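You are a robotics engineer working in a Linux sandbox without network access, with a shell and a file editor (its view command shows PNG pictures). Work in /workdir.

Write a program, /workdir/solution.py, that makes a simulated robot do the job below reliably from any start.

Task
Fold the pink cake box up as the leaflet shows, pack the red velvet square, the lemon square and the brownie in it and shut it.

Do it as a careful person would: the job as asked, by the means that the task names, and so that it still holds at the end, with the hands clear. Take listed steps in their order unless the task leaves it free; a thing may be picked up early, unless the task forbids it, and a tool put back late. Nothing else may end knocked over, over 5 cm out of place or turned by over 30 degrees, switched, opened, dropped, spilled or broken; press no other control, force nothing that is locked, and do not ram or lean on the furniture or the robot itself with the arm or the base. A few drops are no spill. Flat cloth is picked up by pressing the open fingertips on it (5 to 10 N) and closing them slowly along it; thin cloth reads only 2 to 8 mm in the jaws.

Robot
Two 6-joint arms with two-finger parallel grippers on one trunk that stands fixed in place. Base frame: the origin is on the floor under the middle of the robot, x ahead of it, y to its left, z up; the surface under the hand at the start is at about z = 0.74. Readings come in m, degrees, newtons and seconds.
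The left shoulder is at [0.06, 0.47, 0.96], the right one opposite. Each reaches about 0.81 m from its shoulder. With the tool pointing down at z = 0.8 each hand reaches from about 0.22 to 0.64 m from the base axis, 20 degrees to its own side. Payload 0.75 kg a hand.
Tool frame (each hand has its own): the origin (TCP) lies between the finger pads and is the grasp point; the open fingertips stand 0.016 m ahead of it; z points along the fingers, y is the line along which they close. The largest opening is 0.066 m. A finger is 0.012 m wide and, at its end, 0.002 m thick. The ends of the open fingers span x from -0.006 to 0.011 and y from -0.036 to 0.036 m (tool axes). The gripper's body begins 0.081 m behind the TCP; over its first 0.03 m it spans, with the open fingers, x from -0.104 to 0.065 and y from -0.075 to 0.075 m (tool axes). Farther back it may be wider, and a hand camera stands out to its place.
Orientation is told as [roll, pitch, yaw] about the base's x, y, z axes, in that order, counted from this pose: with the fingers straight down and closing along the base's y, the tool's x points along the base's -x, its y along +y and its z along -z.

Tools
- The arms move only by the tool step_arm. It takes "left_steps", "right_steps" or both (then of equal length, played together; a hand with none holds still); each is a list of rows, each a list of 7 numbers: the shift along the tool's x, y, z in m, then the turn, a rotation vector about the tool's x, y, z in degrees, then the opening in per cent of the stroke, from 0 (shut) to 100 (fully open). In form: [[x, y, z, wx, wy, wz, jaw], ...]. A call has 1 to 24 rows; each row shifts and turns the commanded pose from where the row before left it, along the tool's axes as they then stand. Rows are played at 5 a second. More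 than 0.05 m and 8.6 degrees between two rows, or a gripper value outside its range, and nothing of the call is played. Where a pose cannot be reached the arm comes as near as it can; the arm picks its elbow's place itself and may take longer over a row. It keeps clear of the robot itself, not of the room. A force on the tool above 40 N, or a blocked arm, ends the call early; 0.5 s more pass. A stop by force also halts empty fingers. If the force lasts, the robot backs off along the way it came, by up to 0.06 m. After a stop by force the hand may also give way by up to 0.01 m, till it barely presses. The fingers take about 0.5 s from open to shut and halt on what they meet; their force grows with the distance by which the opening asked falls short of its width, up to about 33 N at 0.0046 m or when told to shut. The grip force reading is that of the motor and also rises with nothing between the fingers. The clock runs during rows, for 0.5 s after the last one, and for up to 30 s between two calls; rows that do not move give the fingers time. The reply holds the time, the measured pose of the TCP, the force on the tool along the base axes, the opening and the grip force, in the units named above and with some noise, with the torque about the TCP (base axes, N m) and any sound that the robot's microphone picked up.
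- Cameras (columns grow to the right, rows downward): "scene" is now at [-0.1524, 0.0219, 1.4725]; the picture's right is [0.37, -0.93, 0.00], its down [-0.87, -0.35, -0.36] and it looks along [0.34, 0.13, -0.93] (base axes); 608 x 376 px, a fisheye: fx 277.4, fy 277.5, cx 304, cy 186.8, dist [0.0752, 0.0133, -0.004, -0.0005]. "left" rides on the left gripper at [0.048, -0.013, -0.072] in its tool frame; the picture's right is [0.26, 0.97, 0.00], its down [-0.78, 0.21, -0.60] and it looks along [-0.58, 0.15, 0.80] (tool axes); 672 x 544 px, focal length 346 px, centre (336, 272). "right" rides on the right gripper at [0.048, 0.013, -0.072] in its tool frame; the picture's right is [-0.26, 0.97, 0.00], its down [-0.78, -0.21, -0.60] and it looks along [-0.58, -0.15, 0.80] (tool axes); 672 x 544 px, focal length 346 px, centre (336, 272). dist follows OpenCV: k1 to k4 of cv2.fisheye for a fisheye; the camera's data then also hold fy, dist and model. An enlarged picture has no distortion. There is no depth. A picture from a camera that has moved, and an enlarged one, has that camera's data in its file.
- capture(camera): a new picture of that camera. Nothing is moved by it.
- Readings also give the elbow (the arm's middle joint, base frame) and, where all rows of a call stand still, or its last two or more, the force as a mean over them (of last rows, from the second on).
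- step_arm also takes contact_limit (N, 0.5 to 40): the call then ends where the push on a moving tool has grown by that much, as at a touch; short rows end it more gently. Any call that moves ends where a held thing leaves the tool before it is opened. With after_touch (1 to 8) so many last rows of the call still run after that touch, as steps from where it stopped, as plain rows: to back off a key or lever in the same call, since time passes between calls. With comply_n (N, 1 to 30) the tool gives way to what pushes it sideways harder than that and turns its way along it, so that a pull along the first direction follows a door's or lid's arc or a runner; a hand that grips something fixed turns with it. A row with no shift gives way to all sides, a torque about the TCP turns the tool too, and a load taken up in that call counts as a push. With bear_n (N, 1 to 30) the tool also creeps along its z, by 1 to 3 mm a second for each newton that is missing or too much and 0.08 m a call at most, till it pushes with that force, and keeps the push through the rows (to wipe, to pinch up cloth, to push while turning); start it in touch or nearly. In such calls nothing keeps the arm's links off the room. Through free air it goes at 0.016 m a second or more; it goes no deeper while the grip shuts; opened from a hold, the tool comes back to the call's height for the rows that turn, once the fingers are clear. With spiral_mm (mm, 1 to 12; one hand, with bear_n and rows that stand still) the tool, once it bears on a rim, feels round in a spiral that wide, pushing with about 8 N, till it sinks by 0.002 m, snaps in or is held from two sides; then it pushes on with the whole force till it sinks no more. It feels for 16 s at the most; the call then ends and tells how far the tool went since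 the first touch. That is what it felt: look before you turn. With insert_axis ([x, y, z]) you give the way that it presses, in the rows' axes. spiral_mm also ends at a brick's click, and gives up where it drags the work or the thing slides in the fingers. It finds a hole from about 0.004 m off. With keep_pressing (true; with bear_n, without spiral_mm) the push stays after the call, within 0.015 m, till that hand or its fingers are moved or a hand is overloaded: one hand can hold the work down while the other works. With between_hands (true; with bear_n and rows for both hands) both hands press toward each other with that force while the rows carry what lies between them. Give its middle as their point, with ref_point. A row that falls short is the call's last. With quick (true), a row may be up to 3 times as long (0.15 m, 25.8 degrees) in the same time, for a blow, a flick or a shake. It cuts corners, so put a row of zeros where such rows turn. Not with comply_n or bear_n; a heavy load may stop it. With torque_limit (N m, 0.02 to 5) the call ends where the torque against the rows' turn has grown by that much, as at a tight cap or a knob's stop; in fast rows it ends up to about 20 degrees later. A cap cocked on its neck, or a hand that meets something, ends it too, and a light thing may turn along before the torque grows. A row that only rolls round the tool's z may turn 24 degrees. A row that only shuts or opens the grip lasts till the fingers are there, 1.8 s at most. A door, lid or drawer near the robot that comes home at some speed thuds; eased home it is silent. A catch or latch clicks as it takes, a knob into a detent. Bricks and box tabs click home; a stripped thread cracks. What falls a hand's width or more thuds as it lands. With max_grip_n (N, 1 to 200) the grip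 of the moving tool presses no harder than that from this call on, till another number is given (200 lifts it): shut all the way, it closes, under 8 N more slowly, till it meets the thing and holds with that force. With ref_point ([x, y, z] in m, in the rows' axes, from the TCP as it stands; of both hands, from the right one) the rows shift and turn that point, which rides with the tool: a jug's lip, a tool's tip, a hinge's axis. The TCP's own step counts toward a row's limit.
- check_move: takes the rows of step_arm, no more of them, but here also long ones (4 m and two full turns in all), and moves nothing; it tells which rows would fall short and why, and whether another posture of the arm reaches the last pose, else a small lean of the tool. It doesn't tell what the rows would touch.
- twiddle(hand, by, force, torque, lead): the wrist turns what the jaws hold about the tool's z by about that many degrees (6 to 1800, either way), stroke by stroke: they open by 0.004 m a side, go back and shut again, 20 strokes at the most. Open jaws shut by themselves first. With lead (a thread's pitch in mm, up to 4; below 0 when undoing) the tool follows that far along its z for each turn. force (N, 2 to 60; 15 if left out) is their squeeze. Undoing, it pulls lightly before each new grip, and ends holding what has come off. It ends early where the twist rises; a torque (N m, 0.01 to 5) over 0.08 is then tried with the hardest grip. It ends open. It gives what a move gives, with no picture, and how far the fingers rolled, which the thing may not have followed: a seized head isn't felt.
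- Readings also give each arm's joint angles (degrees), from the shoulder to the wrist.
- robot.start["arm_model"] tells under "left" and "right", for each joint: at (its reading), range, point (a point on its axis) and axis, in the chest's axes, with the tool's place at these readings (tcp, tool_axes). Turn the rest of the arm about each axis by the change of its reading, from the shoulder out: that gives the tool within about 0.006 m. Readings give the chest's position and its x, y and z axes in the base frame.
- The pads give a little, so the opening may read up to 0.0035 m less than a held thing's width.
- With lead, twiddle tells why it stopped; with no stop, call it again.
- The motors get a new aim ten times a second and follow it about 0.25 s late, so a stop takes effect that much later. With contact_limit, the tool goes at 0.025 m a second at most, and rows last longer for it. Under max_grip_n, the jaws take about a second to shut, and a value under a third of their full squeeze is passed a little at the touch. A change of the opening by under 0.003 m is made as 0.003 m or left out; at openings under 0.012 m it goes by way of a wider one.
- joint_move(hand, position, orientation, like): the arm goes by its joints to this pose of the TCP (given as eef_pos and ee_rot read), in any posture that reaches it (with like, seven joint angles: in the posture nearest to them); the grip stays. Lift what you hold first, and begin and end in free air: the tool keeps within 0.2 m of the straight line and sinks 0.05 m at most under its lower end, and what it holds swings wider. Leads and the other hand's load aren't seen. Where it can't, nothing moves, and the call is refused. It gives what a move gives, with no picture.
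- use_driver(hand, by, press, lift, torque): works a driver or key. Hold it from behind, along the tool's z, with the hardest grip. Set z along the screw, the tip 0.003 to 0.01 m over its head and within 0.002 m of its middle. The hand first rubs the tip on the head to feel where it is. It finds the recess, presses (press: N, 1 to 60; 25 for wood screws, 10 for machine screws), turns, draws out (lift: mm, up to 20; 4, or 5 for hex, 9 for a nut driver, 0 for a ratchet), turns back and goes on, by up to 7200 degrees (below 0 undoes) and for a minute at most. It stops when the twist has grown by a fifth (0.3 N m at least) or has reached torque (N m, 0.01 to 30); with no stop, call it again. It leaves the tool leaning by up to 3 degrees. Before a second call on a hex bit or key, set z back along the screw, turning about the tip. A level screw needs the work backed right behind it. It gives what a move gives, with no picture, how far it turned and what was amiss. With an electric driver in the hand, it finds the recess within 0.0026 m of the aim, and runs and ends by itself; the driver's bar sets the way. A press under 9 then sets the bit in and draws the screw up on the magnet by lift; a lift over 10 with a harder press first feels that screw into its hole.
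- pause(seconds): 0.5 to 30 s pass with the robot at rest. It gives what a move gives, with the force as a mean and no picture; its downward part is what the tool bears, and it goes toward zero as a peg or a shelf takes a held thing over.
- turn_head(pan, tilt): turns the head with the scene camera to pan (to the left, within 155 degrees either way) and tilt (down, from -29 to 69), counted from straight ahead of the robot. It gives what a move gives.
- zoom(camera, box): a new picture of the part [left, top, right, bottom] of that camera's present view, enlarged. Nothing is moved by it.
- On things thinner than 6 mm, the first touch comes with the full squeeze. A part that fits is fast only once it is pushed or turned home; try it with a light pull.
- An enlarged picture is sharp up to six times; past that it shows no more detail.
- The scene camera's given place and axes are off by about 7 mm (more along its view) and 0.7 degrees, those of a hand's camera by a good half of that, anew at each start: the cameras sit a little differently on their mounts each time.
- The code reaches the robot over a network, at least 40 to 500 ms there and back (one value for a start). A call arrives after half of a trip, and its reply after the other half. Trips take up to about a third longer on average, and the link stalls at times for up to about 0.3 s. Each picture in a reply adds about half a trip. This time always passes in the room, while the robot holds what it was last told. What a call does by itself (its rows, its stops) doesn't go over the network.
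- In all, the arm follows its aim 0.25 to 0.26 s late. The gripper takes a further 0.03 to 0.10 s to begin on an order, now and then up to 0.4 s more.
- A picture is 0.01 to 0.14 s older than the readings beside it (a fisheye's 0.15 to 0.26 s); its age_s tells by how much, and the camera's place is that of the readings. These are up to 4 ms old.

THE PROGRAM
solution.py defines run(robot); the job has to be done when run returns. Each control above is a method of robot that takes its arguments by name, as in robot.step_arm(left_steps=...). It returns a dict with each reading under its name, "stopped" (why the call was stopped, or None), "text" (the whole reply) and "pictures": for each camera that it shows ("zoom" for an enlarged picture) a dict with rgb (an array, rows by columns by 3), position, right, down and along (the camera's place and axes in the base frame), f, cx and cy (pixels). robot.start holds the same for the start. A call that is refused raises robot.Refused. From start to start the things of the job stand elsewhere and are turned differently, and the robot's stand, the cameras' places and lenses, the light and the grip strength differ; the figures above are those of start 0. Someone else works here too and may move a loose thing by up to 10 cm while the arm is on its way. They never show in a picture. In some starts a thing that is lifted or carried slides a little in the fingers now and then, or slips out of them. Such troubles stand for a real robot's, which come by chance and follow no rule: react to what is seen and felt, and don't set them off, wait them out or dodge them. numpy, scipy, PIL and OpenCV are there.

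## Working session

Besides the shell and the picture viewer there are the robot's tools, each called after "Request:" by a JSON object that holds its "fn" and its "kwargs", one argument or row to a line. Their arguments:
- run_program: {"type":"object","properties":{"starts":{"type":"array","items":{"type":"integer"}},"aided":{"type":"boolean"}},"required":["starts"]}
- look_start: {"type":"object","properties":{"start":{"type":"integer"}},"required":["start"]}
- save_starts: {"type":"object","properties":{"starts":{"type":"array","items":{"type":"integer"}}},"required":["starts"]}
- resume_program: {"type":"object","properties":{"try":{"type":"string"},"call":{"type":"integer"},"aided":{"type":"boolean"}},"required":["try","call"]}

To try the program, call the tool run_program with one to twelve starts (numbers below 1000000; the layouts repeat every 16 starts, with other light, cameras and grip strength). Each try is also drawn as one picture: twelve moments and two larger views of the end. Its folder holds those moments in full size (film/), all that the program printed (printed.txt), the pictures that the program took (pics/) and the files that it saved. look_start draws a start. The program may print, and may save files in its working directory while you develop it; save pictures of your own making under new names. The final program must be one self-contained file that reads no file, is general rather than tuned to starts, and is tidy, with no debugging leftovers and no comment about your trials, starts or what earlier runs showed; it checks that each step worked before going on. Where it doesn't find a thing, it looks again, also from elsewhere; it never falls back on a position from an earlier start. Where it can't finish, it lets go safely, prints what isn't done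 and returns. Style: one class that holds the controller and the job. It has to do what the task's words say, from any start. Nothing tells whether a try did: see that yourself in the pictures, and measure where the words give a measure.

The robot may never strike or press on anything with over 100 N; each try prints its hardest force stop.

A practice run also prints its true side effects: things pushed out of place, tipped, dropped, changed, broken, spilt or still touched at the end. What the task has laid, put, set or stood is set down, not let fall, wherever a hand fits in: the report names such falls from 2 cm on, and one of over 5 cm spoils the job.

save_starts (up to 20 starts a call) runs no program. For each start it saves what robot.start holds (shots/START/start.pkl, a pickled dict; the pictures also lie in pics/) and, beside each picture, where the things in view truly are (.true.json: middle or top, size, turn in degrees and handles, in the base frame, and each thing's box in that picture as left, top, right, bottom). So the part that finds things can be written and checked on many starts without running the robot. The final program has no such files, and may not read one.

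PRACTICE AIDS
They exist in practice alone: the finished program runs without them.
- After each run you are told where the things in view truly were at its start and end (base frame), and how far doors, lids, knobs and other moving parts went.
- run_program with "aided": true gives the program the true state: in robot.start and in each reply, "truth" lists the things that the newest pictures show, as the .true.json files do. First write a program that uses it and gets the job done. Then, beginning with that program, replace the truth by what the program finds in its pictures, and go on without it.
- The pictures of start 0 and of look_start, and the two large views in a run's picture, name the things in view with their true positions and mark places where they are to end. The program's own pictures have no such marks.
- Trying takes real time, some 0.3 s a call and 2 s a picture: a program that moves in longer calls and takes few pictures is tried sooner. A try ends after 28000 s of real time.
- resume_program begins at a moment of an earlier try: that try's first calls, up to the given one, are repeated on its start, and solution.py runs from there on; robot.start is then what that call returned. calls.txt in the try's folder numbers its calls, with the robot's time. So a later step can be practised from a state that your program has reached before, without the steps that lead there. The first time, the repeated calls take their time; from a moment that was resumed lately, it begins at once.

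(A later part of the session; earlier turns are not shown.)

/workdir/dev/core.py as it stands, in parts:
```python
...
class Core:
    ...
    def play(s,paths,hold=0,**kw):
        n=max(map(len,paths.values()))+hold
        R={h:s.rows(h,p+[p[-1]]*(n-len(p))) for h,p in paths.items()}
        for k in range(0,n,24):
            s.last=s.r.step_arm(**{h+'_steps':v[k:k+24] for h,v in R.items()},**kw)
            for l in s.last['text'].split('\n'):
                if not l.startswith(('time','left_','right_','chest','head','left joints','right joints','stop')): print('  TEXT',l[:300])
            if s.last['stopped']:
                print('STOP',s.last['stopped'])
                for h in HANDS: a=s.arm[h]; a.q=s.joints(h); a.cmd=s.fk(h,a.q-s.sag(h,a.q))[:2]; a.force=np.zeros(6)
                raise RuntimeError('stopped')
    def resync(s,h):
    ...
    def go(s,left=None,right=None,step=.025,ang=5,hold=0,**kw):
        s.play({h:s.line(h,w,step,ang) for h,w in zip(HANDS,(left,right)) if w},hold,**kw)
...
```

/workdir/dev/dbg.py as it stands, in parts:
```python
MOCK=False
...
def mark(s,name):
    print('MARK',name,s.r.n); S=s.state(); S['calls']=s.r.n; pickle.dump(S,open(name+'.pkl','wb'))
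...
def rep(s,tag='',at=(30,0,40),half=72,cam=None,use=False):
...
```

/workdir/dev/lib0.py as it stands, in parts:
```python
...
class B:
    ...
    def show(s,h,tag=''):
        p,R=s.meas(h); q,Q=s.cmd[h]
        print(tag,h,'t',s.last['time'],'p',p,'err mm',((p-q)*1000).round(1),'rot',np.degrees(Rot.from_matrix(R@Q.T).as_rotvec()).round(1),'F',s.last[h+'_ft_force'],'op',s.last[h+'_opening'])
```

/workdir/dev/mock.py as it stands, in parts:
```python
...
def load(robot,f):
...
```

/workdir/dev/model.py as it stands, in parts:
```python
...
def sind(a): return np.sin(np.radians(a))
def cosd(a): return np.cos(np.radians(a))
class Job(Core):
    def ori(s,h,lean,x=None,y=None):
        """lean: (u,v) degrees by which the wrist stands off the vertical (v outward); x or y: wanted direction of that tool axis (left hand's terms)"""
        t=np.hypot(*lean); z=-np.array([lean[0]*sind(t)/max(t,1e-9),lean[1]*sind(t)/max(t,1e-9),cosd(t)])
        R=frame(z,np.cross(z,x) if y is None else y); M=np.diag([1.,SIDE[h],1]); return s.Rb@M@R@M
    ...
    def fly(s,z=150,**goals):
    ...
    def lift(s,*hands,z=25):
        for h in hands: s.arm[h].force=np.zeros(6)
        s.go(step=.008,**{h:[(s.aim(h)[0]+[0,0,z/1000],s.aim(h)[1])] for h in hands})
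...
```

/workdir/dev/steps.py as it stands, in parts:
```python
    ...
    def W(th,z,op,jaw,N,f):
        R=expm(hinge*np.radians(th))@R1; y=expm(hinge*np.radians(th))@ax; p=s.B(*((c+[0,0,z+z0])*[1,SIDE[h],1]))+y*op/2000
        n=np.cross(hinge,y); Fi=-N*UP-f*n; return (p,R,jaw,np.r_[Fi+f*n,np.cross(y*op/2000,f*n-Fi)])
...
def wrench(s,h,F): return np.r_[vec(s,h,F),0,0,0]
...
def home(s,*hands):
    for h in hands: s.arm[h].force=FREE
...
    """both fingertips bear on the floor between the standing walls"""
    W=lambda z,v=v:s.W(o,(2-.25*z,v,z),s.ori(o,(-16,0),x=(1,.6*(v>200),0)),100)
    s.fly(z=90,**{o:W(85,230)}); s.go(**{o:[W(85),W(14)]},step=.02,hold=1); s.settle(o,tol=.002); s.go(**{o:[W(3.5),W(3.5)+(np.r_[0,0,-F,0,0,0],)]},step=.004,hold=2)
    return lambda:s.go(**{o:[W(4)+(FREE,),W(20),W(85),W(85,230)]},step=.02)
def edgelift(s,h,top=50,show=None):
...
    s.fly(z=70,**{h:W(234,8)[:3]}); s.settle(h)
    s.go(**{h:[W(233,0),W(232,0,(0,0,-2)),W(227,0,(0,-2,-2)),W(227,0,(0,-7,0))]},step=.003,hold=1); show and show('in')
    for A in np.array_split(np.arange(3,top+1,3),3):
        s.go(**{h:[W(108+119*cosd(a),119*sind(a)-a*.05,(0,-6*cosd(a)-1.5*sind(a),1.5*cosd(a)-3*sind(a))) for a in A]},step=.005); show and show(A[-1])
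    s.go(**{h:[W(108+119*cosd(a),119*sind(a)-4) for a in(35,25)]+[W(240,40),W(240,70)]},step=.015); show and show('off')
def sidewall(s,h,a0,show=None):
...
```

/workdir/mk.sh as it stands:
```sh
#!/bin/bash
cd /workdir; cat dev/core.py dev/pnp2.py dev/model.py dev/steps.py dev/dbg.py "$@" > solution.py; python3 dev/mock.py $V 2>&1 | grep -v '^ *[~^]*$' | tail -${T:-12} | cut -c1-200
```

```bash
cd /workdir; cat dev/steps.py dev/dbg.py dev/e21.py
```

```text
UP=np.array([0,0,1.]); FREE=np.zeros(6)
def vec(s,h,v): return s.Rb@(np.asarray(v,float)*[1,SIDE[h],1])
def prise(s,h,edge,w,span,top,side=0,flip=1,N=18,grip=14,lift=6,show=None):
    """one finger bears on the card by the crease, the other squeezes the free edge, and the hand rolls over"""
    w=np.array([*w,0.]); ax=vec(s,h,w); hinge=np.cross(ax,UP); c=np.array([*edge,2.8])-w*(span-2)
    t=np.cross(w,UP); R1=s.ori(h,t[:2]*side,y=w*flip); z0=4.9*abs(sind(side))
    def W(th,z,op,jaw,N,f):
        R=expm(hinge*np.radians(th))@R1; y=expm(hinge*np.radians(th))@ax; p=s.B(*((c+[0,0,z+z0])*[1,SIDE[h],1]))+y*op/2000
        n=np.cross(hinge,y); Fi=-N*UP-f*n; return (p,R,jaw,np.r_[Fi+f*n,np.cross(y*op/2000,f*n-Fi)])
    jaw=span/.66; th0=-np.degrees(np.arcsin(2.8/span))
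    s.fly(z=70,**{h:W(th0,7,span,jaw,0,0)[:3]}); s.settle(h,tol=.0008)
    s.go(**{h:[W(th0,-.3,span,jaw,0,0),W(th0,-.3,span,jaw,N,-3)]},step=.002,hold=1); show and show('down')
    s.go(**{h:[W(th0,-.3,span-2,0,N,-2)]},hold=6,max_grip_n=grip); show and show('shut')
    for A in ([[4,8,12],[16,20,24],[28,32,36],[40,44,48],[52]] if show else [np.arange(4,top+1,4)]):
        if A[0]>top: break
        s.go(**{h:[W(th0+a,0,span-2,0,N,lift*min(1,a/15)) for a in A]},ang=2); show and show(A[0])
    s.go(**{h:[W(th0+a,0,span-2,0,N*k,0) for a,k in((top*.7,.8),(top*.3,.5))]+[W(th0+top*.3,1,span,jaw,0,0),W(th0+top*.3,3,span,100,0,0),W(th0+top*.3,40,span,100,0,0)]},step=.01,ang=3); show and show('off')
def pinto(s,h,u,v,lean,F=16,**axis): s.press(F=F,**{h:(u,v,s.ori(h,lean,**axis),0)})
def onpanel(s,h,name,p,ang,R=None):
    Q,t=poses(ang)[name]; M=np.diag([1.,SIDE[h],1]); return s.B(*(M@(Q@p+t))),s.Rb@M@Q@R@M
def wrench(s,h,F): return np.r_[vec(s,h,F),0,0,0]
def unpin(s,o,*moves):
    a=s.arm[o]; p,R=s.aim(o); s.go(**{o:[(p,R,a.jaw,FREE)]},hold=1); s.go(**{o:[(p+vec(s,o,m)/1000,R) for m in moves]})
def backwall(s,h,top=148,show=None):
    o=HANDS[h=='left']; pinto(s,o,4,-20,(-28,20),F=18,y=(1,0,0))
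    def G(th,load=1):
        e=np.interp(th,[10,30,60,90,150],[53,42,28,12,-30]); k=np.interp(th,[10,60,110,150],[8,32,32,22])
        F=[np.interp(th,[5,20,60,75,90,105,125,150],f) for f in([0,-1.5,-4.5,-4.5,-3.5,-2,-1,0],[0,4,0,-5,-11,-12,-10,-8])]
        p,R=onpanel(s,h,'Lwing',np.array([140,119,1.4]),dict(back=th,lid=np.interp(th,[0,20,110,150],[0,5,6,12])*load,Lwing=e),frame((-sind(k),-cosd(k),0),(0,0,1)))
        return p,R,0,wrench(s,h,(F[0],0,F[1]))*load
    R=s.ori(h,(0,46),y=(0,0,1)); W=lambda u,v,z,F=0:s.W(h,(u,v,z),R,70,(0,0,-1))+(np.r_[0,0,-F,0,0,0],)
    s.fly(z=70,**{h:W(150,156,7)[:3]}); s.settle(h)
    s.go(**{h:[W(150,155,0),W(150,153,0,3),W(150,136,0,3),W(148,130,8),W(144,124,20),W(142,116,20)]},step=.003,hold=1)
    s.go(**{h:[G(10,0)]},step=.003,hold=5,max_grip_n=20); show and show('grip')
    s.go(**{h:[G(a) for a in(15,20,30,40,50,60,70,80,90)]},step=.008,ang=4,hold=1); show and show(90)
    unpin(s,o,(-3,2,6),(-34,25,70),(-34,230,80)); show and show('unpin')
    s.go(**{h:[G(a) for a in np.linspace(98,top,8)]},step=.008,ang=4,hold=1); show and show(top)
    s.go(**{h:[G(a,max(.15,(a-95)/(top-95))) for a in np.linspace(top-8,96,7)]},step=.008,ang=4,hold=1); show and show('back')
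    p,R=s.aim(h); s.go(**{h:[(p,R,100,FREE)]},hold=3); s.go(**{h:[(p-R[:,2]*.08,R)]}); show and show('off')
def rollwall(s,h,a0,top,V=70,side=14,show=None):
    """pinch the front wall and roll it about its crease"""
    def Rl(l): return expm(vec(s,h,(0,1,0))*SIDE[h]*np.radians(l))@s.ori(h,(0,side),y=(1,0,0))
    l0=max(-14,a0-90); E=np.array([-44-58*cosd(a0),1.4+58*sind(a0)]); up=np.array([sind(l0),cosd(l0)]); y=np.array([cosd(l0),-sind(l0)])
    depth=min(26,(E[1]-3)/up[1]); tip=E-up*depth-y*4; W=lambda p,jaw,l=l0,F=(0,0,0),M=0:(s.B(p[0],V*SIDE[h],p[1]),Rl(l),jaw,np.r_[vec(s,h,F),vec(s,h,(0,1,0))*SIDE[h]*M])
    s.fly(z=90,**{h:W(tip+y*28+up*(depth+12),100)[:3]}); s.go(**{h:[W(tip+y*28,100)]},step=.008,hold=1); show and show('in')
    r=58-depth; P=lambda th:np.array([-44-r*cosd(th),1.4+r*sind(th)]); t0=90+l0-5
    s.go(**{h:[W(P(t0),0)]},step=.005,hold=5,max_grip_n=25); show and show('grip')
    def G(th,k=1):
        l=min(46,th-90+6*k); op=np.interp(th,[128,135,150],[0,9,16]); q=np.interp(th,[100,130],[0,1]); y=np.array([cosd(l),-sind(l)])
        return W(P(th)+y*(op/2-1.4)*(op>0),op/.66,l,(2*k,0,-(10+5*q)*max(k,.3)),.3*k*(1-q))
    for A in np.array_split(np.arange(t0,top+1,5),4):
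        s.go(**{h:[G(a) for a in A]},ang=3,hold=1); show and show('%d'%A[-1])
    end=.63*(top-15); s.go(**{h:[G(a,(a-end)/(top-end)) for a in np.linspace(top,end,8)]},ang=4,hold=1); show and show('back')
    p,R=s.aim(h); s.go(**{h:[(p,R,50,FREE)]},hold=2); s.go(**{h:[(p-R[:,2]*.07,R)]}); show and show('off')
def ear(s,h,front,top=135,show=None):
    g=-1 if front else 1; wall='front' if front else 'back'; th=s.ang[wall]
    def G(e,r=29,gap=0,z=18):
        Q,t=poses({wall:th+6*cosd(e)*(gap==0)})[wall]; R=s.ori(h,(np.interp(e,[0,70,150],[6,6,10] if front else [12,0,-8]),42),x=(-1,0,0))
        n=Q@[0,-sind(e),cosd(e)]; p=Q@(np.array([g*(44+z),105+r*cosd(e),1.4+r*sind(e)]))+t-n*(1.4+gap)
        return s.W(h,p,R,0,n*[1,1,0])+(wrench(s,h,n*2.5*(gap==0)*min(1,e/15)),)
    s.fly(z=70,**{h:G(0,56,20)[:3]}); s.go(**{h:[G(0,29,16)]},step=.01); show and show('at')
    for A in((0,15,30,45),(60,75,90),(105,120,top)):
        s.go(**{h:[G(a) for a in A]},step=.005,hold=1); show and show(A[-1])
    s.go(**{h:[G(a)[:3]+(FREE,) for a in(120,105,90,75)]+[G(65,29,8),G(65,45,45)]},step=.008); show and show('off')
def home(s,*hands):
    for h in hands: s.arm[h].force=FREE
    s.fly(z=90,**{h:s.W(h,(-20,270,130),s.ori(h,(5,10),x=(-1,0,0))) for h in hands})
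def hold(s,o,v=52,F=16):
    """both fingertips bear on the floor between the standing walls"""
    W=lambda z,v=v:s.W(o,(2-.25*z,v,z),s.ori(o,(-16,0),x=(1,.6*(v>200),0)),100)
    s.fly(z=90,**{o:W(85,230)}); s.go(**{o:[W(85),W(14)]},step=.02,hold=1); s.settle(o,tol=.002); s.go(**{o:[W(3.5),W(3.5)+(np.r_[0,0,-F,0,0,0],)]},step=.004,hold=2)
    return lambda:s.go(**{o:[W(4)+(FREE,),W(20),W(85),W(85,230)]},step=.02)
def edgelift(s,h,top=50,show=None):
    R=s.ori(h,(0,14),x=(-1,0,0)); W=lambda v,z,F=(0,0,0):s.W(h,(-20,v,z),R,60,(0,-1,0),1)+(wrench(s,h,F),)
    s.fly(z=70,**{h:W(234,8)[:3]}); s.settle(h)
    s.go(**{h:[W(233,0),W(232,0,(0,0,-2)),W(227,0,(0,-2,-2)),W(227,0,(0,-7,0))]},step=.003,hold=1); show and show('in')
    for A in np.array_split(np.arange(3,top+1,3),3):
        s.go(**{h:[W(108+119*cosd(a),119*sind(a)-a*.05,(0,-6*cosd(a)-1.5*sind(a),1.5*cosd(a)-3*sind(a))) for a in A]},step=.005); show and show(A[-1])
    s.go(**{h:[W(108+119*cosd(a),119*sind(a)-4) for a in(35,25)]+[W(240,40),W(240,70)]},step=.015); show and show('off')
def sidewall(s,h,a0,show=None):
    def G(a,b,gap=0,r=36):
        Q,t=poses(dict(Louter=a,Ltop=b/2,Linner=b/2))['Linner']; p=Q@[0,173+r,-gap]+t; n=Q[:,2]
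        l=np.interp(b,[12,90,130,170],[36,28,16,4]); R=s.ori(h,(np.interp(b,[110,170],[0,-14]),l),x=(-1,0,0)); l=np.radians(l)
        op=(b>20)*min(66,(np.interp(b,[30,60,90,120,180],[132,122,113,111,110])-p[1])/np.cos(l)); k=np.interp(b,[50,130],[2.2,0])
        y=R[:,1]*np.sign(R[:,1]@vec(s,h,(0,1,0))); return (s.B(*(p*[1,SIDE[h],1]))+y*(op/2+k)/1000,R,op/.66,wrench(s,h,n*(gap==0)*np.interp(b,[12,25,110,150],[1.5,3,3,1])))
    s.fly(z=70,**{h:G(a0,0,14,68)[:3]}); s.settle(h); s.go(**{h:[G(a0,0,12,44),G(a0,0,1,44)]},step=.008); show and show('under')
    for A in([(a,12,0,np.interp(a,[a0,70],[44,36])) for a in np.linspace(a0+10,60,4)],[(75,12),(90,12)],[(92,b) for b in(21,30,45,60)],[(92,b) for b in(75,90)],[(91,b) for b in(105,120)],[(90,b) for b in(135,150)],[(90,b) for b in(165,180)]):
        s.go(**{h:[G(*a) for a in A]},step=.006,hold=1); show and show('%d,%d'%A[-1][:2])
    p,R=s.aim(h); s.go(**{h:[(p,R,0,FREE)]},hold=6,max_grip_n=20); show and show('squeeze')
    s.go(**{h:[(p,R,30)]},hold=3); show and show('open'); s.lift(h,z=60); show and show('off')
MOCK=False
class Count:
    def __init__(c,r,n): c.r=r; c.n=n; c.start=r.start; c.Refused=r.Refused
    def __getattr__(c,k):
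        def f(**kw): c.n+=1; return getattr(c.r,k)(**kw)
        return f
def mark(s,name):
    print('MARK',name,s.r.n); S=s.state(); S['calls']=s.r.n; pickle.dump(S,open(name+'.pkl','wb'))
def load(robot,f):
    s=Job(robot); S=pickle.load(open('/workdir/runs/'+f,'rb')); s.ang={}
    for h in HANDS: vars(s.arm[h]).update(S['arm'][h])
    for k,v in S.items():
        if k!='arm': setattr(s,k,v)
    for h in HANDS: s.arm[h].force=np.r_[s.arm[h].force,0,0,0][:6]
    s.r=Count(robot,getattr(s,'calls',47)); return s
def scene_box(s,p,half):
    if not hasattr(s,'sc'): s.sc=s.r.capture(camera='scene')['pictures']['scene']
    c=s.sc; d=np.array(p)-c['position']; x=np.array([[[d@c['right']/(d@c['along']),d@c['down']/(d@c['along'])]]])
    u,v=cv2.fisheye.distortPoints(x,np.array([[c['f'],0,c['cx']],[0,c['fy'],c['cy']],[0,0,1]]),c['dist'])[0,0]
    return [int(u-half),int(v-half),int(u+half),int(v+half)]
def short(n):
    w=n.replace('pink cake box','').split()
    if not w: return 'base'
    if w[0] in('left','right'): return w[0][0].upper()+{'front':'fear','back':'bear','lid':'wing','outer':'outer','wall':'top','inner':'inner'}[w[1]]
    return {'tuck':'flap'}.get(w[0],w[0])
def angles(T):
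    A={n:t['now'] for n,t in T.items() if 'now' in t}
    if 'base' not in T: return A
    y=np.radians(T['base']['yaw']+90)
    def el(k,sg):
        X=[np.array(T[g+k]['axis'])*m*sg for g,m in(('L',1),('R',-1)) if g+k in T]
        if X: x=np.mean(X,0); return (np.degrees(np.arctan2(x[2],sg*(x[0]*np.cos(y)+x[1]*np.sin(y))))+60)%360-60
    for n,a in(('back',el('bear',1)),('front',el('fear',-1))):
        if n not in A and a is not None: A[n]=a
    a=el('wing',1)
    if 'lid' not in A and a is not None and 'back' in A: A['lid']=a-A['back']
    return A
def truthbox(T):
    A=poses(angles(T)); M=[[0,0]]; X=[T['base']['centre'][:2]]
    for n,t in T.items():
        if 'pivot' in t and (PANELS[n][0]=='base' or PANELS[PANELS[n][0]][0]=='base' and (PANELS[n][0] in T or n.endswith('ear'))):
            par,p,a,H=PANELS[n]; p=np.array([*p,1.4])
            if n.endswith('ear'): p[0]=73.25*np.sign(H[0][0])
            M.append((A[par][0]@p+A[par][1])[:2]/1000); X.append(t['pivot'][:2])
    M=np.array(M)@[1,1j]; X=np.array(X)@[1,1j]; a=np.angle(((X-X.mean())*(M-M.mean()).conj()).sum()) if len(M)>2 else np.radians(T['base']['yaw']+90); c=X.mean()-M.mean()*np.exp(1j*a)
    return np.array([c.real,c.imag,a])
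def rep(s,tag='',at=(30,0,40),half=72,cam=None,use=False):
    if MOCK: return
    r=s.r.capture(camera=cam) if cam else s.r.zoom(camera='scene',box=scene_box(s,s.B(*at),half))
    T={short(t['name']):t for t in r.get('truth',[]) if t['name'].startswith('pink') and 'inside' not in t['name']}; s.truth=r.get('truth',[])
    A=angles(T); s.ang.update(A); pose=''
    if 'base' in T:
        b=truthbox(T)
        if not hasattr(s,'off'): s.off=s.box-b
        d=b+s.off-s.box; pose='d %.1f %.1f %.1f tilt %d'%(d[0]*1e3,d[1]*1e3,np.degrees(d[2]),T['base']['tilt'])
        if use: s.box=b+s.off
    print(tag,'|',' '.join('%s%d'%(n,round(A[n])) for n in PANELS if abs(A.get(n,0))>1.5),'|',pose,'|',*[h[0]+'%d,%d,%d'%tuple(s.err(h).round()) for h in HANDS])
    pickle.dump(dict(pic=list(r['pictures'].values())[0],truth=s.truth,tag=tag,box=s.box,off=getattr(s,'off',0),tips={h:s.tip(h) for h in HANDS}),open('v%03d.pk'%s.r.n,'wb'))
def drift(s,h,name,c,w,tag=''):
    if MOCK: return
    r=s.r.capture(camera=h); T={short(t['name']):t for t in r['truth'] if t['name'].startswith('pink') and 'inside' not in t['name']}; th=T[name]['now'] if name in T else np.nan
    p,R=s.tip(h); m=np.array([1,SIDE[h],1]); w=np.array([*w,0.]); g=np.sign(R[:,1]@s.Rb@(w*m)); X=(s.Rb.T@(p+R[:,1]*g*s.last[h+'_opening']/2-s.B(0,0)))*1000*m-[*c,1.4]
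    e=w*cosd(th)+np.array([0,0,sind(th)]); n=-w*sind(th)+np.array([0,0,cosd(th)]); s.ang[name]=th
    print('%s %s=%.1f r=%.1f up=%.1f lat=%.1f'%(tag,name,th,X@e,X@n,X@np.cross(w,[0,0,1])),s.last[h+'_ft_force'],s.last[h+'_opening'],s.last[h+'_grip_force'])
def peek(s,h,*names):
    def f(tag):
        if MOCK: return
        r=s.r.capture(camera=h); T={short(t['name']):t for t in r['truth'] if t['name'].startswith('pink') and 'inside' not in t['name']}; s.ang.update({n:t['now'] for n,t in T.items() if 'now' in t})
        p,R=s.tip(h); e=np.degrees(s.Rb.T@logm(R@s.aim(h)[1].T)).round(1)
        print(tag,*['%s=%.1f'%(n,T[n]['now']) for n in names if n in T],'err',s.err(h),e,'F',*np.round(s.last[h+'_ft_force']).astype(int),'op',s.last[h+'_opening'],s.last[h+'_grip_force'])
    return f
def run(robot):
    s=load(robot,'031_start7/right.pkl'); sh=lambda t:rep(s,t,at=(0,-120,40),half=55); h,o='right','left'
    off=hold(s,o); edgelift(s,h); sh('lift'); mark(s,'a')
    sidewall(s,h,18 if MOCK else s.ang['Router'],show=sh); mark(s,'b')
    off(); home(s,*HANDS); rep(s,h,use=True); mark(s,'c')
```

```bash
cd /workdir; ls runs/033_start7; tail -30 runs/033_start7/calls.txt | cut -c1-250; cat runs/033_start7/printed.txt; cat dev/mock.py
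```

```text
a.pkl
b.pkl
c.pkl
calls.txt
film
film.png
pics
printed.txt
solution.py
v226.pk
v231.pk
v233.pk
v235.pk
v237.pk
v239.pk
v241.pk
v243.pk
v245.pk
v247.pk
v249.pk
v251.pk
v254.pk
225 371.3 s capture
226 371.6 s zoom
227 375.0 s step_arm
228 376.1 s step_arm
229 377.1 s step_arm
230 379.0 s step_arm
231 379.2 s zoom
232 383.5 s step_arm
233 383.7 s zoom
234 386.6 s step_arm
235 386.8 s zoom
236 389.5 s step_arm
237 389.7 s zoom
238 391.9 s step_arm
239 392.1 s zoom
240 393.8 s step_arm
241 394.0 s zoom
242 395.7 s step_arm
243 395.9 s zoom
244 397.4 s step_arm
245 397.6 s zoom
246 399.7 s step_arm
247 399.9 s zoom
248 401.4 s step_arm
249 401.6 s zoom
250 403.9 s step_arm
251 404.1 s zoom
252 407.8 s step_arm
253 412.6 s step_arm
254 412.7 s zoom
lift | front63 back72 Lfear65 Lbear47 Lwing16 Rfear78 Router16 Rinner12 | d -0.4 0.2 -0.1 tilt 0 | l-1,1,-1 r-1,0,0
MARK a 226
under | front63 back72 Lfear65 Lbear47 Rfear78 Rbear63 Router16 Rinner12 | d -0.3 0.2 0.0 tilt 0 | l-1,1,0 r-1,-1,0
60,12 | front63 back70 Lfear65 Lbear47 Rfear78 Rbear71 Rwing3 Router52 Rtop10 Rinner23 | d -0.3 0.2 -0.0 tilt 0 | l-1,1,0 r-4,4,2
90,12 | front63 back70 Lfear65 Lbear47 Rfear85 Rbear86 Rwing3 Router82 Rtop9 Rinner21 | d -0.3 0.2 -0.0 tilt 0 | l-1,1,0 r-5,1,0
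92,60 | front63 back70 Lfear65 Lbear47 Rfear90 Rbear90 Rwing3 Router90 Rtop29 Rinner33 | d -0.3 0.2 -0.0 tilt 0 | l-1,1,0 r-6,1,-1
92,90 | front63 back70 Lfear65 Lbear47 Rfear86 Rbear87 Rwing3 Router84 Rtop69 Rinner34 | d -0.4 0.2 -0.0 tilt 0 | l-1,1,0 r-4,-4,-5
91,120 | front63 back70 Lfear65 Lbear47 Rfear85 Rbear86 Rwing3 Router82 Rtop74 Rinner56 | d -0.3 0.1 -0.0 tilt 0 | l-1,1,0 r-2,-6,-2
90,150 | front63 back70 Lfear65 Lbear47 Rfear88 Rbear88 Rwing3 Router87 Rtop73 Rinner88 | d -0.3 0.2 -0.0 tilt 0 | l-1,1,0 r-1,-3,0
90,180 | front63 back70 Lfear65 Lbear47 Rfear89 Rbear89 Rwing3 Router89 Rtop74 Rinner98 | d -0.4 -0.4 -0.1 tilt 0 | l-1,0,0 r-2,7,4
squeeze | front63 back70 Lfear65 Lbear47 Rfear89 Rbear89 Rwing3 Router90 Rtop71 Rinner109 | d -0.4 -0.5 -0.1 tilt 0 | l-1,0,0 r-2,5,4
open | front63 back70 Lfear65 Lbear47 Rfear89 Rbear89 Rwing3 Router90 Rtop72 Rinner108 | d -0.4 -0.5 -0.1 tilt 0 | l-1,0,0 r-3,0,0
off | front63 back70 Lfear65 Lbear47 Rfear89 Rbear89 Rwing3 Router90 Rtop70 Rinner109 | d -0.6 -0.5 -0.2 tilt 0 | l-1,0,0 r-4,0,-2
MARK b 251
right | front63 back69 Lfear65 Lbear47 Lwing16 Rfear89 Rwing3 Router90 Rtop70 Rinner109 | d -0.9 -0.2 -0.1 tilt 0 | l-2,0,3 r-4,1,1
MARK c 254
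"""dry run of solution.py: perfect tracking, no pictures; prints clearances"""
import cv2,sys,os,pickle,numpy as np,itertools,traceback
from scipy.spatial import cKDTree
os.chdir('/tmp'); G={'__name__':'m'}; exec(compile(open('/workdir/solution.py').read(),'/workdir/solution.py','exec'),G)
def boxpts(x,y,z,d=10):
    A=[np.linspace(a,b,int((b-a)/d)+2) for a,b in(x,y,z)]; P=np.array(list(itertools.product(*A))); return P[((P==P.min(0))|(P==P.max(0))).any(1)]
BODY=np.vstack([boxpts((-38,22),(-75,75),(-123,-97)),boxpts((22,66),(-24,24),(-115,-92)),boxpts((-122,-70),(-22,22),(-162,-113)),boxpts((-70,20),(-25,25),(-162,-123)),boxpts((-32,32),(-32,32),(-250,-162),15)])
def cloud(s,h,q,jaw):
    F=[(x,g*(jaw*.33+y),-d) for d in range(0,97,8) for g in(1,-1) for x in(-4.9-.35*min(d,70),0,4.9+.25*min(d,70)) for y in(.09*min(d,60),2.2+.42*min(d,55))]
    p,R,P,A=s.true(h,q); return p+np.vstack([BODY,F])@R.T/1000,len(BODY),P
class Mock:
    class Refused(Exception): pass
    def __init__(m):
        m.start=pickle.load(open('/workdir/shots/7/start.pkl','rb')); m.start['truth']=[]; m.n=0
    def reply(m):
        m.n+=1; r=dict(m.start); r['stopped']=None; r['text']='time'
        for h in G['HANDS']:
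            q=m.s.arm[h].q; p,R=m.s.fk(h,q)[:2]; r[h+'_eef_pos']=p; r[h+'_ee_rot']=G['R2rpy'](R); r[h+'_joint angles']=np.degrees(np.insert(q,2,0)); r[h+'_opening']=m.s.arm[h].jaw*.00066
        return r
    def __getattr__(m,k): return lambda **kw:m.reply()
m=Mock(); old=G['load']; seen={}
def load(robot,f):
    m.s=s=old(robot,f); s.resync=lambda h:None; s.last=m.reply(); s.snap=lambda h:None; play=s.play
    def checked(paths,hold=0,**kw):
        fr=traceback.extract_stack(); where=' < '.join(f'{f.name}:{f.lineno}' for f in fr[-2:0:-1][:3])
        for k in range(max(map(len,paths.values()))):
            C={h:cloud(s,h,*(paths[h][min(k,len(paths[h])-1)][:2] if h in paths else (s.arm[h].q,s.arm[h].jaw))) for h in G['HANDS']}
            D={'hands':(cKDTree(C['left'][0]).query(C['right'][0],distance_upper_bound=.03)[0].min(),.015)}
            for h,(X,n,P) in C.items():
                D[h+' body-table']=(X[:n,2].min()-.74,.012); D[h+' platform']=(np.maximum(X[:,0]-.185,X[:,2]-.843).min(),.006)
                if h in paths:
                    q=paths[h][min(k,len(paths[h])-1)][0]; D[h+' j4(deg)']=(abs(np.degrees(q[4]))/1e3,.014); L=s.arm[h].lim; g=np.degrees(np.minimum(q-L[:,0],L[:,1]-q)); D[h+' limit%d(deg)'%g.argmin()]=(g.min()/1e3,.008)
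                    for nm,(Q,t) in G['poses'](s.ang).items():
                        if Q[2,2]<.97:
                            Y=((X[:None if 'fly' in where else n]-s.B(0,0))@s.Rb*1000-t)@Q; poly=np.array(G['PANELS'][nm][3],'f4'); near=Y[np.abs(Y[:,2]-1.4)<8]
                            ins=[y for y in near if cv2.pointPolygonTest(poly,(float(y[0]),float(y[1])),True)>-3]
                            if ins: D[h+' body-'+nm]=(min(abs(y[2]-1.4) for y in ins)/1e3,.008)
            for k2,(d,lim) in D.items():
                if d<lim: seen[k2,where]=min(seen.get((k2,where),1),d)
        play(paths,hold,**kw)
    s.play=checked; return s
G['load']=load; G['print']=(lambda *a,**k:None) if len(sys.argv)<2 else print; G['MOCK']=True
try: G['run'](m); print('mock ok',m.n,'calls')
finally:
    for (k,w),d in seen.items(): print('CLEAR %s %.0f mm @ %s'%(k,d*1e3,w))
```

```bash
cd /workdir; python3 - <<'E'
import pickle,glob
f=sorted(glob.glob('runs/033_start7/v*.pk'))[-1]
d=pickle.load(open(f,'rb'))
for t in d['truth']: print(t)
E
cat dev/pnp2.py; nproc; free -g; python3 -c "import mujoco" ; pip list 2>/dev/null | head -50
```

```text
{'name': 'pink cake box', 'centre': [0.38, -0.011, 0.741], 'size': [0.216, 0.088, 0.003], 'yaw': -83.0, 'tilt': 0, 'foot_top_z': [0.74, 0.743]}
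{'name': 'red velvet square', 'centre': [0.338, 0.334, 0.755], 'size': [0.046, 0.046, 0.03], 'yaw': 145.0, 'tilt': 0, 'foot_top_z': [0.74, 0.77]}
{'name': 'pink cake box inside', 'top': [0.384, -0.011, 0.743], 'size': [0.172, 0.061], 'yaw': -83.0}
{'name': 'lemon square', 'centre': [0.399, 0.245, 0.754], 'size': [0.046, 0.046, 0.028], 'yaw': 142.0, 'tilt': 0, 'foot_top_z': [0.74, 0.768]}
{'name': 'brownie', 'centre': [0.433, -0.307, 0.752], 'size': [0.046, 0.046, 0.025], 'yaw': -84.0, 'tilt': 0, 'foot_top_z': [0.74, 0.765]}
{'name': 'pink cake box left inner wall', 'centre': [0.355, 0.189, 0.742], 'handles': [[0.352, 0.209, 0.742]], 'moves': 'turns', 'axis': [0.99, 0.12, 0.0], 'pivot': [0.358, 0.161, 0.742], 'now': 0.1, 'shut_open': [90.0, 0.0]}
{'name': 'pink cake box left wall top', 'centre': [0.359, 0.157, 0.742], 'moves': 'turns', 'axis': [0.99, 0.12, 0.0], 'pivot': [0.359, 0.154, 0.742], 'now': 0.2, 'shut_open': [90.0, 0.0]}
{'name': 'pink cake box left lid wing', 'centre': [0.437, 0.114, 0.837], 'handles': [[0.432, 0.133, 0.847]], 'moves': 'turns', 'axis': [0.33, 0.04, 0.94], 'pivot': [0.445, 0.095, 0.834], 'now': 16.1, 'shut_open': [90.0, 0.0]}
{'name': 'pink cake box right wall top', 'centre': [0.393, -0.116, 0.801], 'moves': 'turns', 'axis': [-0.99, -0.12, 0.0], 'pivot': [0.393, -0.119, 0.799], 'now': 70.1, 'shut_open': [90.0, 0.0]}
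{'name': 'pink cake box right lid wing', 'centre': [0.471, -0.118, 0.836], 'handles': [[0.475, -0.138, 0.844]], 'moves': 'turns', 'axis': [-0.33, -0.04, -0.94], 'pivot': [0.469, -0.098, 0.834], 'now': 3.1, 'shut_open': [90.0, 0.0]}
{'name': 'pink cake box left front ear', 'centre': [0.325, 0.096, 0.774], 'handles': [[0.337, 0.103, 0.776]], 'moves': 'turns', 'axis': [0.44, 0.06, -0.89], 'pivot': [0.31, 0.086, 0.768], 'now': 64.8, 'shut_open': [90.0, 0.0]}
{'name': 'pink cake box left outer wall', 'centre': [0.363, 0.125, 0.742], 'moves': 'turns', 'axis': [0.99, 0.12, 0.0], 'pivot': [0.366, 0.096, 0.741], 'now': 0.0, 'shut_open': [90.0, 0.0]}
{'name': 'pink cake box right front ear', 'centre': [0.354, -0.121, 0.774], 'handles': [[0.367, -0.119, 0.777]], 'moves': 'turns', 'axis': [-0.44, -0.06, 0.89], 'pivot': [0.336, -0.122, 0.768], 'now': 89.1, 'shut_open': [90.0, 0.0]}
{'name': 'pink cake box right outer wall', 'centre': [0.393, -0.119, 0.771], 'moves': 'turns', 'axis': [-0.99, -0.12, 0.0], 'pivot': [0.393, -0.119, 0.741], 'now': 89.5, 'shut_open': [90.0, 0.0]}
{'name': 'pink cake box left back ear', 'centre': [0.405, 0.111, 0.772], 'handles': [[0.394, 0.118, 0.772]], 'moves': 'turns', 'axis': [0.35, 0.04, 0.94], 'pivot': [0.421, 0.1, 0.769], 'now': 47.0, 'shut_open': [90.0, 0.0]}
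{'name': 'pink cake box right inner wall', 'centre': [0.392, -0.112, 0.774], 'handles': [[0.392, -0.112, 0.753]], 'moves': 'turns', 'axis': [-0.99, -0.12, 0.0], 'pivot': [0.392, -0.113, 0.802], 'now': 108.8, 'shut_open': [90.0, 0.0]}
def outline():
    arc=lambda c,r,a0,a1,n:[(c[0]+r*np.cos(a),c[1]+r*np.sin(a)) for a in np.radians(np.linspace(a0,a1,n))]
    H=arc((-102,0),11,0,90,5)+[(-102,105),(-99.3,105),(-99.3,119),(-84.3,144),(-50.8,144),(-47.2,140.5),None,(-45.3,144),(-45.3,165.5),(-41.6,165.5),(-41.6,173),(-38.6,227.6),(-9.6,227.6),None,(9.6,227.6),(38.6,227.6),(41.6,173),(41.6,165.5),(45.3,165.5),(45.3,144),None,(47.2,140.5),(50.8,144),(84.3,144),(99.3,119),(99.3,108),None,(105.7,106),(109.3,115),(122.3,131),(141,145),(162.8,145),(178.8,97.2),(186.2,97.2),(186.2,92)]+arc((216.3,70.5),21.5,90,0,6)+[(237.8,0)]+[None,(-10.5,98.8),(10.5,98.8),(10.5,103.2),(-10.5,103.2),(-10.5,98.8)][::1]
    P=[];N=[];ID=[]
    for k,(a,b) in enumerate(zip(H,H[1:])):
        if a is None or b is None: continue
        a=np.array(a);b=np.array(b);L=np.linalg.norm(b-a)
        if L<4: continue
        t=(b-a)/L; n=np.array([-t[1],t[0]]); m=max(1,int(L/4))
        for j in range(m):
            p=a+(b-a)*(j+.5)/m
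            for sg in(1,-1): P.append([p[0],sg*p[1],0]);N.append([n[0],sg*n[1],0]);ID.append(k)
    return np.array(P)/1000,np.array(N),np.array(ID),H
def fitcam(c,X,N,R=None,p=None):
    rgb=cv2.GaussianBlur(c['rgb'].astype('f4'),(0,0),0.8); S=rgb[...,0]-rgb[...,1]
    dark=cv2.dilate(cv2.morphologyEx((rgb.max(2)<75).astype('u1'),cv2.MORPH_OPEN,np.ones((9,9),'u1')),np.ones((9,9),'u1')).astype('f4')
    R=camR(c) if R is None else R; p=np.array(c['position']) if p is None else p; h,w=S.shape
    for W in(60,50,40,30,20,14,8,5,4,4):
        uv,z=proj(c,R,p,X); n=proj(c,R,p,X+N*1e-3)[0]-uv; t=proj(c,R,p,X+np.cross(N,[0,0,1])*1e-3)[0]-uv
        nn=np.column_stack([-t[:,1],t[:,0]]); nn*=np.sign((nn*n).sum(1))[:,None]/np.linalg.norm(nn,axis=1)[:,None]
        ok=(z>0.03)&(uv[:,0]>3)&(uv[:,0]<w-3)&(uv[:,1]>3)&(uv[:,1]<h-3)
        k=np.arange(-W-1,W+1.1,.5); Q=uv[:,None]+nn[:,None]*k[None,:,None]
        s=samp(S,Q); g=s[:,:-4]-s[:,4:]; g[samp(dark,Q)[:,2:-2]>0]=0; kk=k[2:-2]
        j=(g*np.exp(-.5*(kk/W)**2)).argmax(1); I=np.arange(len(X)); gm=g[I,j]; ok&=(gm>15)&(j>0)&(j<len(kk)-1)
        j=np.clip(j,1,len(kk)-2); a,b_,d=g[I,j-1],g[I,j],g[I,j+1]; r=kk[j]+.5*np.clip(.5*(a-d)/np.minimum(a-2*b_+d,-1e-3),-1,1)
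        if ok.sum()<20: return None
        J=np.zeros((len(X),6))
        for i in range(6):
            e=np.zeros(6);e[i]=1e-5; J[:,i]=((proj(c,Rot.from_rotvec(e[3:]).as_matrix()@R,p+e[:3],X)[0]-uv)*nn).sum(1)/1e-5
        x=np.zeros(6); sc=max(W/4,.7)
        for it in range(6):
            wt=ok/(1+((r-J@x)/sc)**2); Hh=(J*wt[:,None]).T@J+np.diag([1/.01**2]*3+[1/.08**2]*3)*sc**2*(W>10); x=np.linalg.solve(Hh,(J*wt[:,None]).T@r)
        R=Rot.from_rotvec(x[3:]).as_matrix()@R; p=p+x[:3]
    res=r-J@x; good=ok&(np.abs(res)<1.5)
    return dict(R=R,p=p,n=good.sum(),nok=ok.sum(),rms=res[good].std(),res=res,good=good,mm=res/np.abs((n*nn).sum(1)),cov=np.linalg.inv(Hh)*.25)
2
               total        used        free      shared  buff/cache   available
Mem:               3           0           3           0           0           3
Swap:              0           0           0
```

```bash
cd /workdir; python3 - <<'E'
import re
p='dev/core.py'; t=open(p).read()
t=t.replace("""            for l in s.last['text'].split('\\n'):
                if not l.startswith(('time','left_','right_','chest','head','left joints','right joints','stop')): print('  TEXT',l[:300])
""","""            for l in s.last['text'].split('\\n'):
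                if not l.startswith(('time','left_','right_','chest','head','left joints','right joints','stop')) or 'click' in l or 'sound' in l: print('  TEXT',l[:300])
            for k2,v in s.last.items():
                if k2 not in s.r.start and k2!='truth': print('  KEY',k2,str(v)[:100])
""")
open(p,'w').write(t)
E
cat > dev/e22.py <<'E'
def pushwall(s,h,front,to=93,show=None):
    g=-1 if front else 1; a0=s.ang['front' if front else 'back']; R=s.ori(h,(g*20,15),x=(-1,0,0)) if front else s.ori(h,(10,30),x=(-1,0,0))
    def G(a,gap=0,F=0):
        n=np.array([-g*sind(a),0,cosd(a)]); return s.W(h,np.array([g*(44+45*cosd(a)),40,1.4+45*sind(a)])-n*(1.4+gap),R,0,n*[1,1,0])+(wrench(s,h,n*F),)
    s.fly(z=90,**{h:G(a0,14)[:3]}); s.go(**{h:[G(a0,0),G(a0+10,0,3),G(to,0,6)]},step=.004,hold=2); show('pushed')
    s.go(**{h:[G(80,0),G(a0,14)]},step=.005); show('off'); s.lift(h,z=50)
def run(robot):
    s=load(robot,'033_start7/c.pkl'); sh=lambda t:rep(s,t,at=(0,0,40),half=65); h,o='left','right'
    off=hold(s,o); print(s.last['text']); edgelift(s,h); sh('lift'); mark(s,'a')
    sidewall(s,h,18 if MOCK else s.ang['Louter']); print(s.last['text']); sh('side'); mark(s,'b')
    pushwall(s,h,True,show=sh)
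    off(); home(s,*HANDS); rep(s,h,use=True); mark(s,'c')
E
./mk.sh dev/e22.py
```

```text
CLEAR hands 13 mm @ go:99 < sidewall:357 < run:439
CLEAR hands 13 mm @ go:99 < sidewall:358 < run:439
CLEAR hands 15 mm @ go:99 < lift:261 < sidewall:358
CLEAR hands 10 mm @ fly:246 < pushwall:434 < run:440
CLEAR left platform 2 mm @ fly:246 < pushwall:434 < run:440
CLEAR hands 6 mm @ go:99 < pushwall:434 < run:440
CLEAR left platform 5 mm @ go:99 < pushwall:434 < run:440
CLEAR hands 7 mm @ go:99 < pushwall:435 < run:440
CLEAR left platform 2 mm @ go:99 < pushwall:435 < run:440
CLEAR hands 13 mm @ go:99 < lift:261 < pushwall:435
CLEAR left platform 5 mm @ go:99 < lift:261 < pushwall:435
CLEAR hands 2 mm @ go:99 < <lambda>:340 < run:441
```

```bash
cd /workdir; sed -i 's/R=s.ori(h,(g\*20,15),x=(-1,0,0)) if front else s.ori(h,(10,30),x=(-1,0,0))/R=s.ori(h,(0,22),x=(-1,0,0))/; s/,40,1.4+45/,65,1.4+45/' dev/e22.py; sed -i 's/off=hold(s,o);/off=hold(s,o,v=58);/' dev/e22.py; ./mk.sh dev/e22.py
```

```text
mock ok 28 calls
CLEAR left body-flap 4 mm @ go:99 < sidewall:356 < run:439
CLEAR left body-front 0 mm @ fly:246 < pushwall:434 < run:440
```

Request:
{"fn": "resume_program", "kwargs": {
  "try": "033_start7",
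  "call": 254,
  "aided": true
}}

```text
start 7: the program crashed; ended at 447 s after 16 calls; force stops 1, the hardest at 40 N; side effects: cake box is still touched; cake box right inner is still touched; picture: runs/034_start7/film.png
truly, at the start (base frame, m): pink cake box middle [0.347, -0.011, 0.741], turned -82.0 degrees; red velvet square middle [0.338, 0.334, 0.755], turned 145.0 degrees; pink cake box inside top [0.351, -0.011, 0.743], turned -82.0 degrees; lemon square middle [0.418, 0.264, 0.754], turned 124.0 degrees; brownie middle [0.433, -0.307, 0.752], turned -84.0 degrees; pink cake box front wall middle [0.275, -0.021, 0.741], turned to -0.0 degrees (shut 90.0, open 0.0); pink cake box right front ear middle [0.294, -0.144, 0.741], turned to -0.0 degrees (shut 90.0, open 0.0); pink cake box right outer wall middle [0.367, -0.147, 0.741], turned to -0.0 degrees (shut 90.0, open 0.0); pink cake box right wall top middle [0.371, -0.179, 0.741], turned to -0.0 degrees (shut 90.0, open 0.0); pink cake box back wall middle [0.42, -0.001, 0.741], turned to -0.0 degrees (shut 90.0, open 0.0); pink cake box right back ear middle [0.436, -0.124, 0.741], turned to 0.0 degrees (shut 90.0, open 0.0); pink cake box left front ear middle [0.259, 0.101, 0.741], turned to -0.0 degrees (shut 90.0, open 0.0); pink cake box right inner wall middle [0.376, -0.211, 0.741], turned to 0.0 degrees (shut 90.0, open 0.0); pink cake box left outer wall middle [0.328, 0.125, 0.741], turned to -0.0 degrees (shut 90.0, open 0.0); pink cake box left back ear middle [0.401, 0.121, 0.741], turned to 0.0 degrees (shut 90.0, open 0.0); pink cake box lid middle [0.491, 0.009, 0.741], turned to -0.0 degrees (shut 90.0, open 0.0)
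truly, at the end (base frame, m): pink cake box middle [0.381, -0.029, 0.741], turned -77.0 degrees; red velvet square middle [0.338, 0.334, 0.755], turned 145.0 degrees; pink cake box inside top [0.385, -0.028, 0.743], turned -77.0 degrees; lemon square middle [0.399, 0.245, 0.754], turned 142.0 degrees; brownie middle [0.433, -0.307, 0.752], turned -84.0 degrees; pink cake box right inner wall middle [0.404, -0.128, 0.771], turned to 86.4 degrees (shut 90.0, open 0.0); pink cake box front wall middle [0.326, -0.042, 0.767], turned to 63.4 degrees (shut 90.0, open 0.0); pink cake box right outer wall middle [0.405, -0.135, 0.771], turned to 89.1 degrees (shut 90.0, open 0.0); pink cake box right front ear middle [0.366, -0.141, 0.774], turned to 88.9 degrees (shut 90.0, open 0.0); pink cake box left inner wall middle [0.337, 0.167, 0.742], turned to 0.1 degrees (shut 90.0, open 0.0); pink cake box right wall top middle [0.404, -0.132, 0.799], turned to 92.9 degrees (shut 90.0, open 0.0); pink cake box back wall middle [0.434, -0.017, 0.769], turned to 69.5 degrees (shut 90.0, open 0.0); pink cake box left wall top middle [0.344, 0.136, 0.742], turned to 0.1 degrees (shut 90.0, open 0.0); pink cake box lid middle [0.458, -0.012, 0.836], turned to 0.9 degrees (shut 90.0, open 0.0); pink cake box left outer wall middle [0.351, 0.105, 0.742], turned to 0.2 degrees (shut 90.0, open 0.0); pink cake box right lid wing middle [0.482, -0.127, 0.836], turned to 3.0 degrees (shut 90.0, open 0.0)
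truly, parts that move: pink cake box front wall turns from 90 (shut) to 0 (open) degrees: -0 at the start, -0 to 63.4 on the way, 63.4 at the end; pink cake box right front ear turns from 90 (shut) to 0 (open) degrees: -0 at the start, -0 to 89.8 on the way, 88.9 at the end; pink cake box right outer wall turns from 90 (shut) to 0 (open) degrees: -0 at the start, -0 to 90.3 on the way, 89.1 at the end; pink cake box right wall top turns from 90 (shut) to 0 (open) degrees: -0 at the start, -0 to 92.9 on the way, 92.9 at the end; pink cake box back wall turns from 90 (shut) to 0 (open) degrees: -0 at the start, -0 to 73.6 on the way, 69.5 at the end; pink cake box right back ear turns from 90 (shut) to 0 (open) degrees: 0 at the start, 0 to 89.8 on the way, 88.9 at the end; pink cake box left front ear turns from 90 (shut) to 0 (open) degrees: -0 at the start, -0 to 82.4 on the way, 64.8 at the end; pink cake box right inner wall turns from 90 (shut) to 0 (open) degrees: 0 at the start, 0 to 108.9 on the way, 86.4 at the end
676, 0.7613]
right_ee_rot: [-2.1, 15.1, -177.8]
right_ft_force: [-3.3, -6.3, 23.9]
right_mean force: [-3.1, -4.92, 24.13]
right_ft_torque: [-0.72, -0.3, 0.08]
right_opening: 0.064
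right_grip_force: 0.1
right_joint angles: [56.0, 41.4, 0.0, 88.3, -16.9, 40.8, -114.6]
right_elbow: [0.1959, -0.2679, 1.1459]
right joints allow a turn about the tool's z of: [290.0, -60.0]
chest position: [-0.0002, 0.0002, 0.9599]
chest axes: [[1.0, 0.0, 0.0003], [0.0, 1.0, -0.0001], [-0.0003, 0.0001, 1.0]]
head pan, tilt: [-0.1, 52.0]
stops so far: 1, the hardest at 40 N
  KEY left joints allow a turn about the tool's z of [200.0, -150.0]
  KEY left joints allow a turn about the tool's z of [200.0, -150.0]
  KEY left joints allow a turn about the tool's z of [200.0, -150.0]
  KEY left joints allow a turn about the tool's z of [200.0, -150.0]
  KEY left joints allow a turn about the tool's z of [200.0, -150.0]
  KEY left joints allow a turn about the tool's z of [200.0, -140.0]
  KEY left joints allow a turn about the tool's z of [210.0, -140.0]
  KEY left joints allow a turn about the tool's z of [210.0, -130.0]
  KEY left joints allow a turn about the tool's z of [200.0, -140.0]
lift | front63 back70 Rfear89 Rbear89 Rwing3 Router89 Rtop93 Rinner86 | d 1.4 -18.2 5.5 tilt 0 | l-1,0,-1 r-2,2,1
MARK a 269
  KEY left joints allow a turn about the tool's z of [120.0, -220.0]
  KEY stopped in row 15 (left hand) the force on the tool passed its limit at 40 N (the readings are from after the stop); the commanded
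STOP stopped in row 15 (left hand): the force on the tool passed its limit at 40 N (the readings are from after the stop); the commanded pose is now the measured one
Traceback (most recent call last):
  File "solution.py", line 439, in run
    sidewall(s,h,18 if MOCK else s.ang['Louter']); print(s.last['text']); sh('side'); mark(s,'b')
    ~~~~~~~~^^^^^^^^^^^^^^^^^^^^^^^^^^^^^^^^^^^^^
  File "solution.py", line 354, in sidewall
    s.fly(z=70,**{h:G(a0,0,14,68)[:3]}); s.settle(h); s.go(**{h:[G(a0,0,12,44),G(a0,0,1,44)]},step=.008); show and show('under')
    ~~~~~^^^^^^^^^^^^^^^^^^^^^^^^^^^^^^
  File "solution.py", line 246, in fly
    s.play(paths,1)
    ~~~~~~^^^^^^^^^
  File "solution.py", line 95, in play
    raise RuntimeError('stopped')
RuntimeError: stopped
```

```bash
cd /workdir; head -20 runs/034_start7/printed.txt | cut -c1-300
```

```text
  KEY right joints allow a turn about the tool's z of [270.0, -70.0]
  TEXT heard: click
  KEY right joints allow a turn about the tool's z of [290.0, -60.0]
  KEY heard click
  KEY right joints allow a turn about the tool's z of [290.0, -60.0]
  KEY left_mean force [6.67, -4.08, -3.24]
  KEY right_mean force [-3.1, -4.92, 24.13]
  KEY right joints allow a turn about the tool's z of [290.0, -60.0]
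time: 424.1
left_eef_pos: [0.3305, 0.2609, 0.8913]
left_ee_rot: [-11.3, 5.8, 7.0]
left_ft_force: [6.0, -4.9, -3.5]
left_mean force: [6.67, -4.08, -3.24]
left_ft_torque: [0.05, -0.01, -0.07]
left_opening: 0.0
left_grip_force: 18.7
left_joint angles: [30.4, 4.5, 0.0, 119.6, 15.5, 54.6, 29.1]
left_elbow: [0.1321, 0.4279, 1.254]
right_eef_pos: [0.3763, -0.0676, 0.7613]
right_ee_rot: [-2.1, 15.1, -177.8]
```

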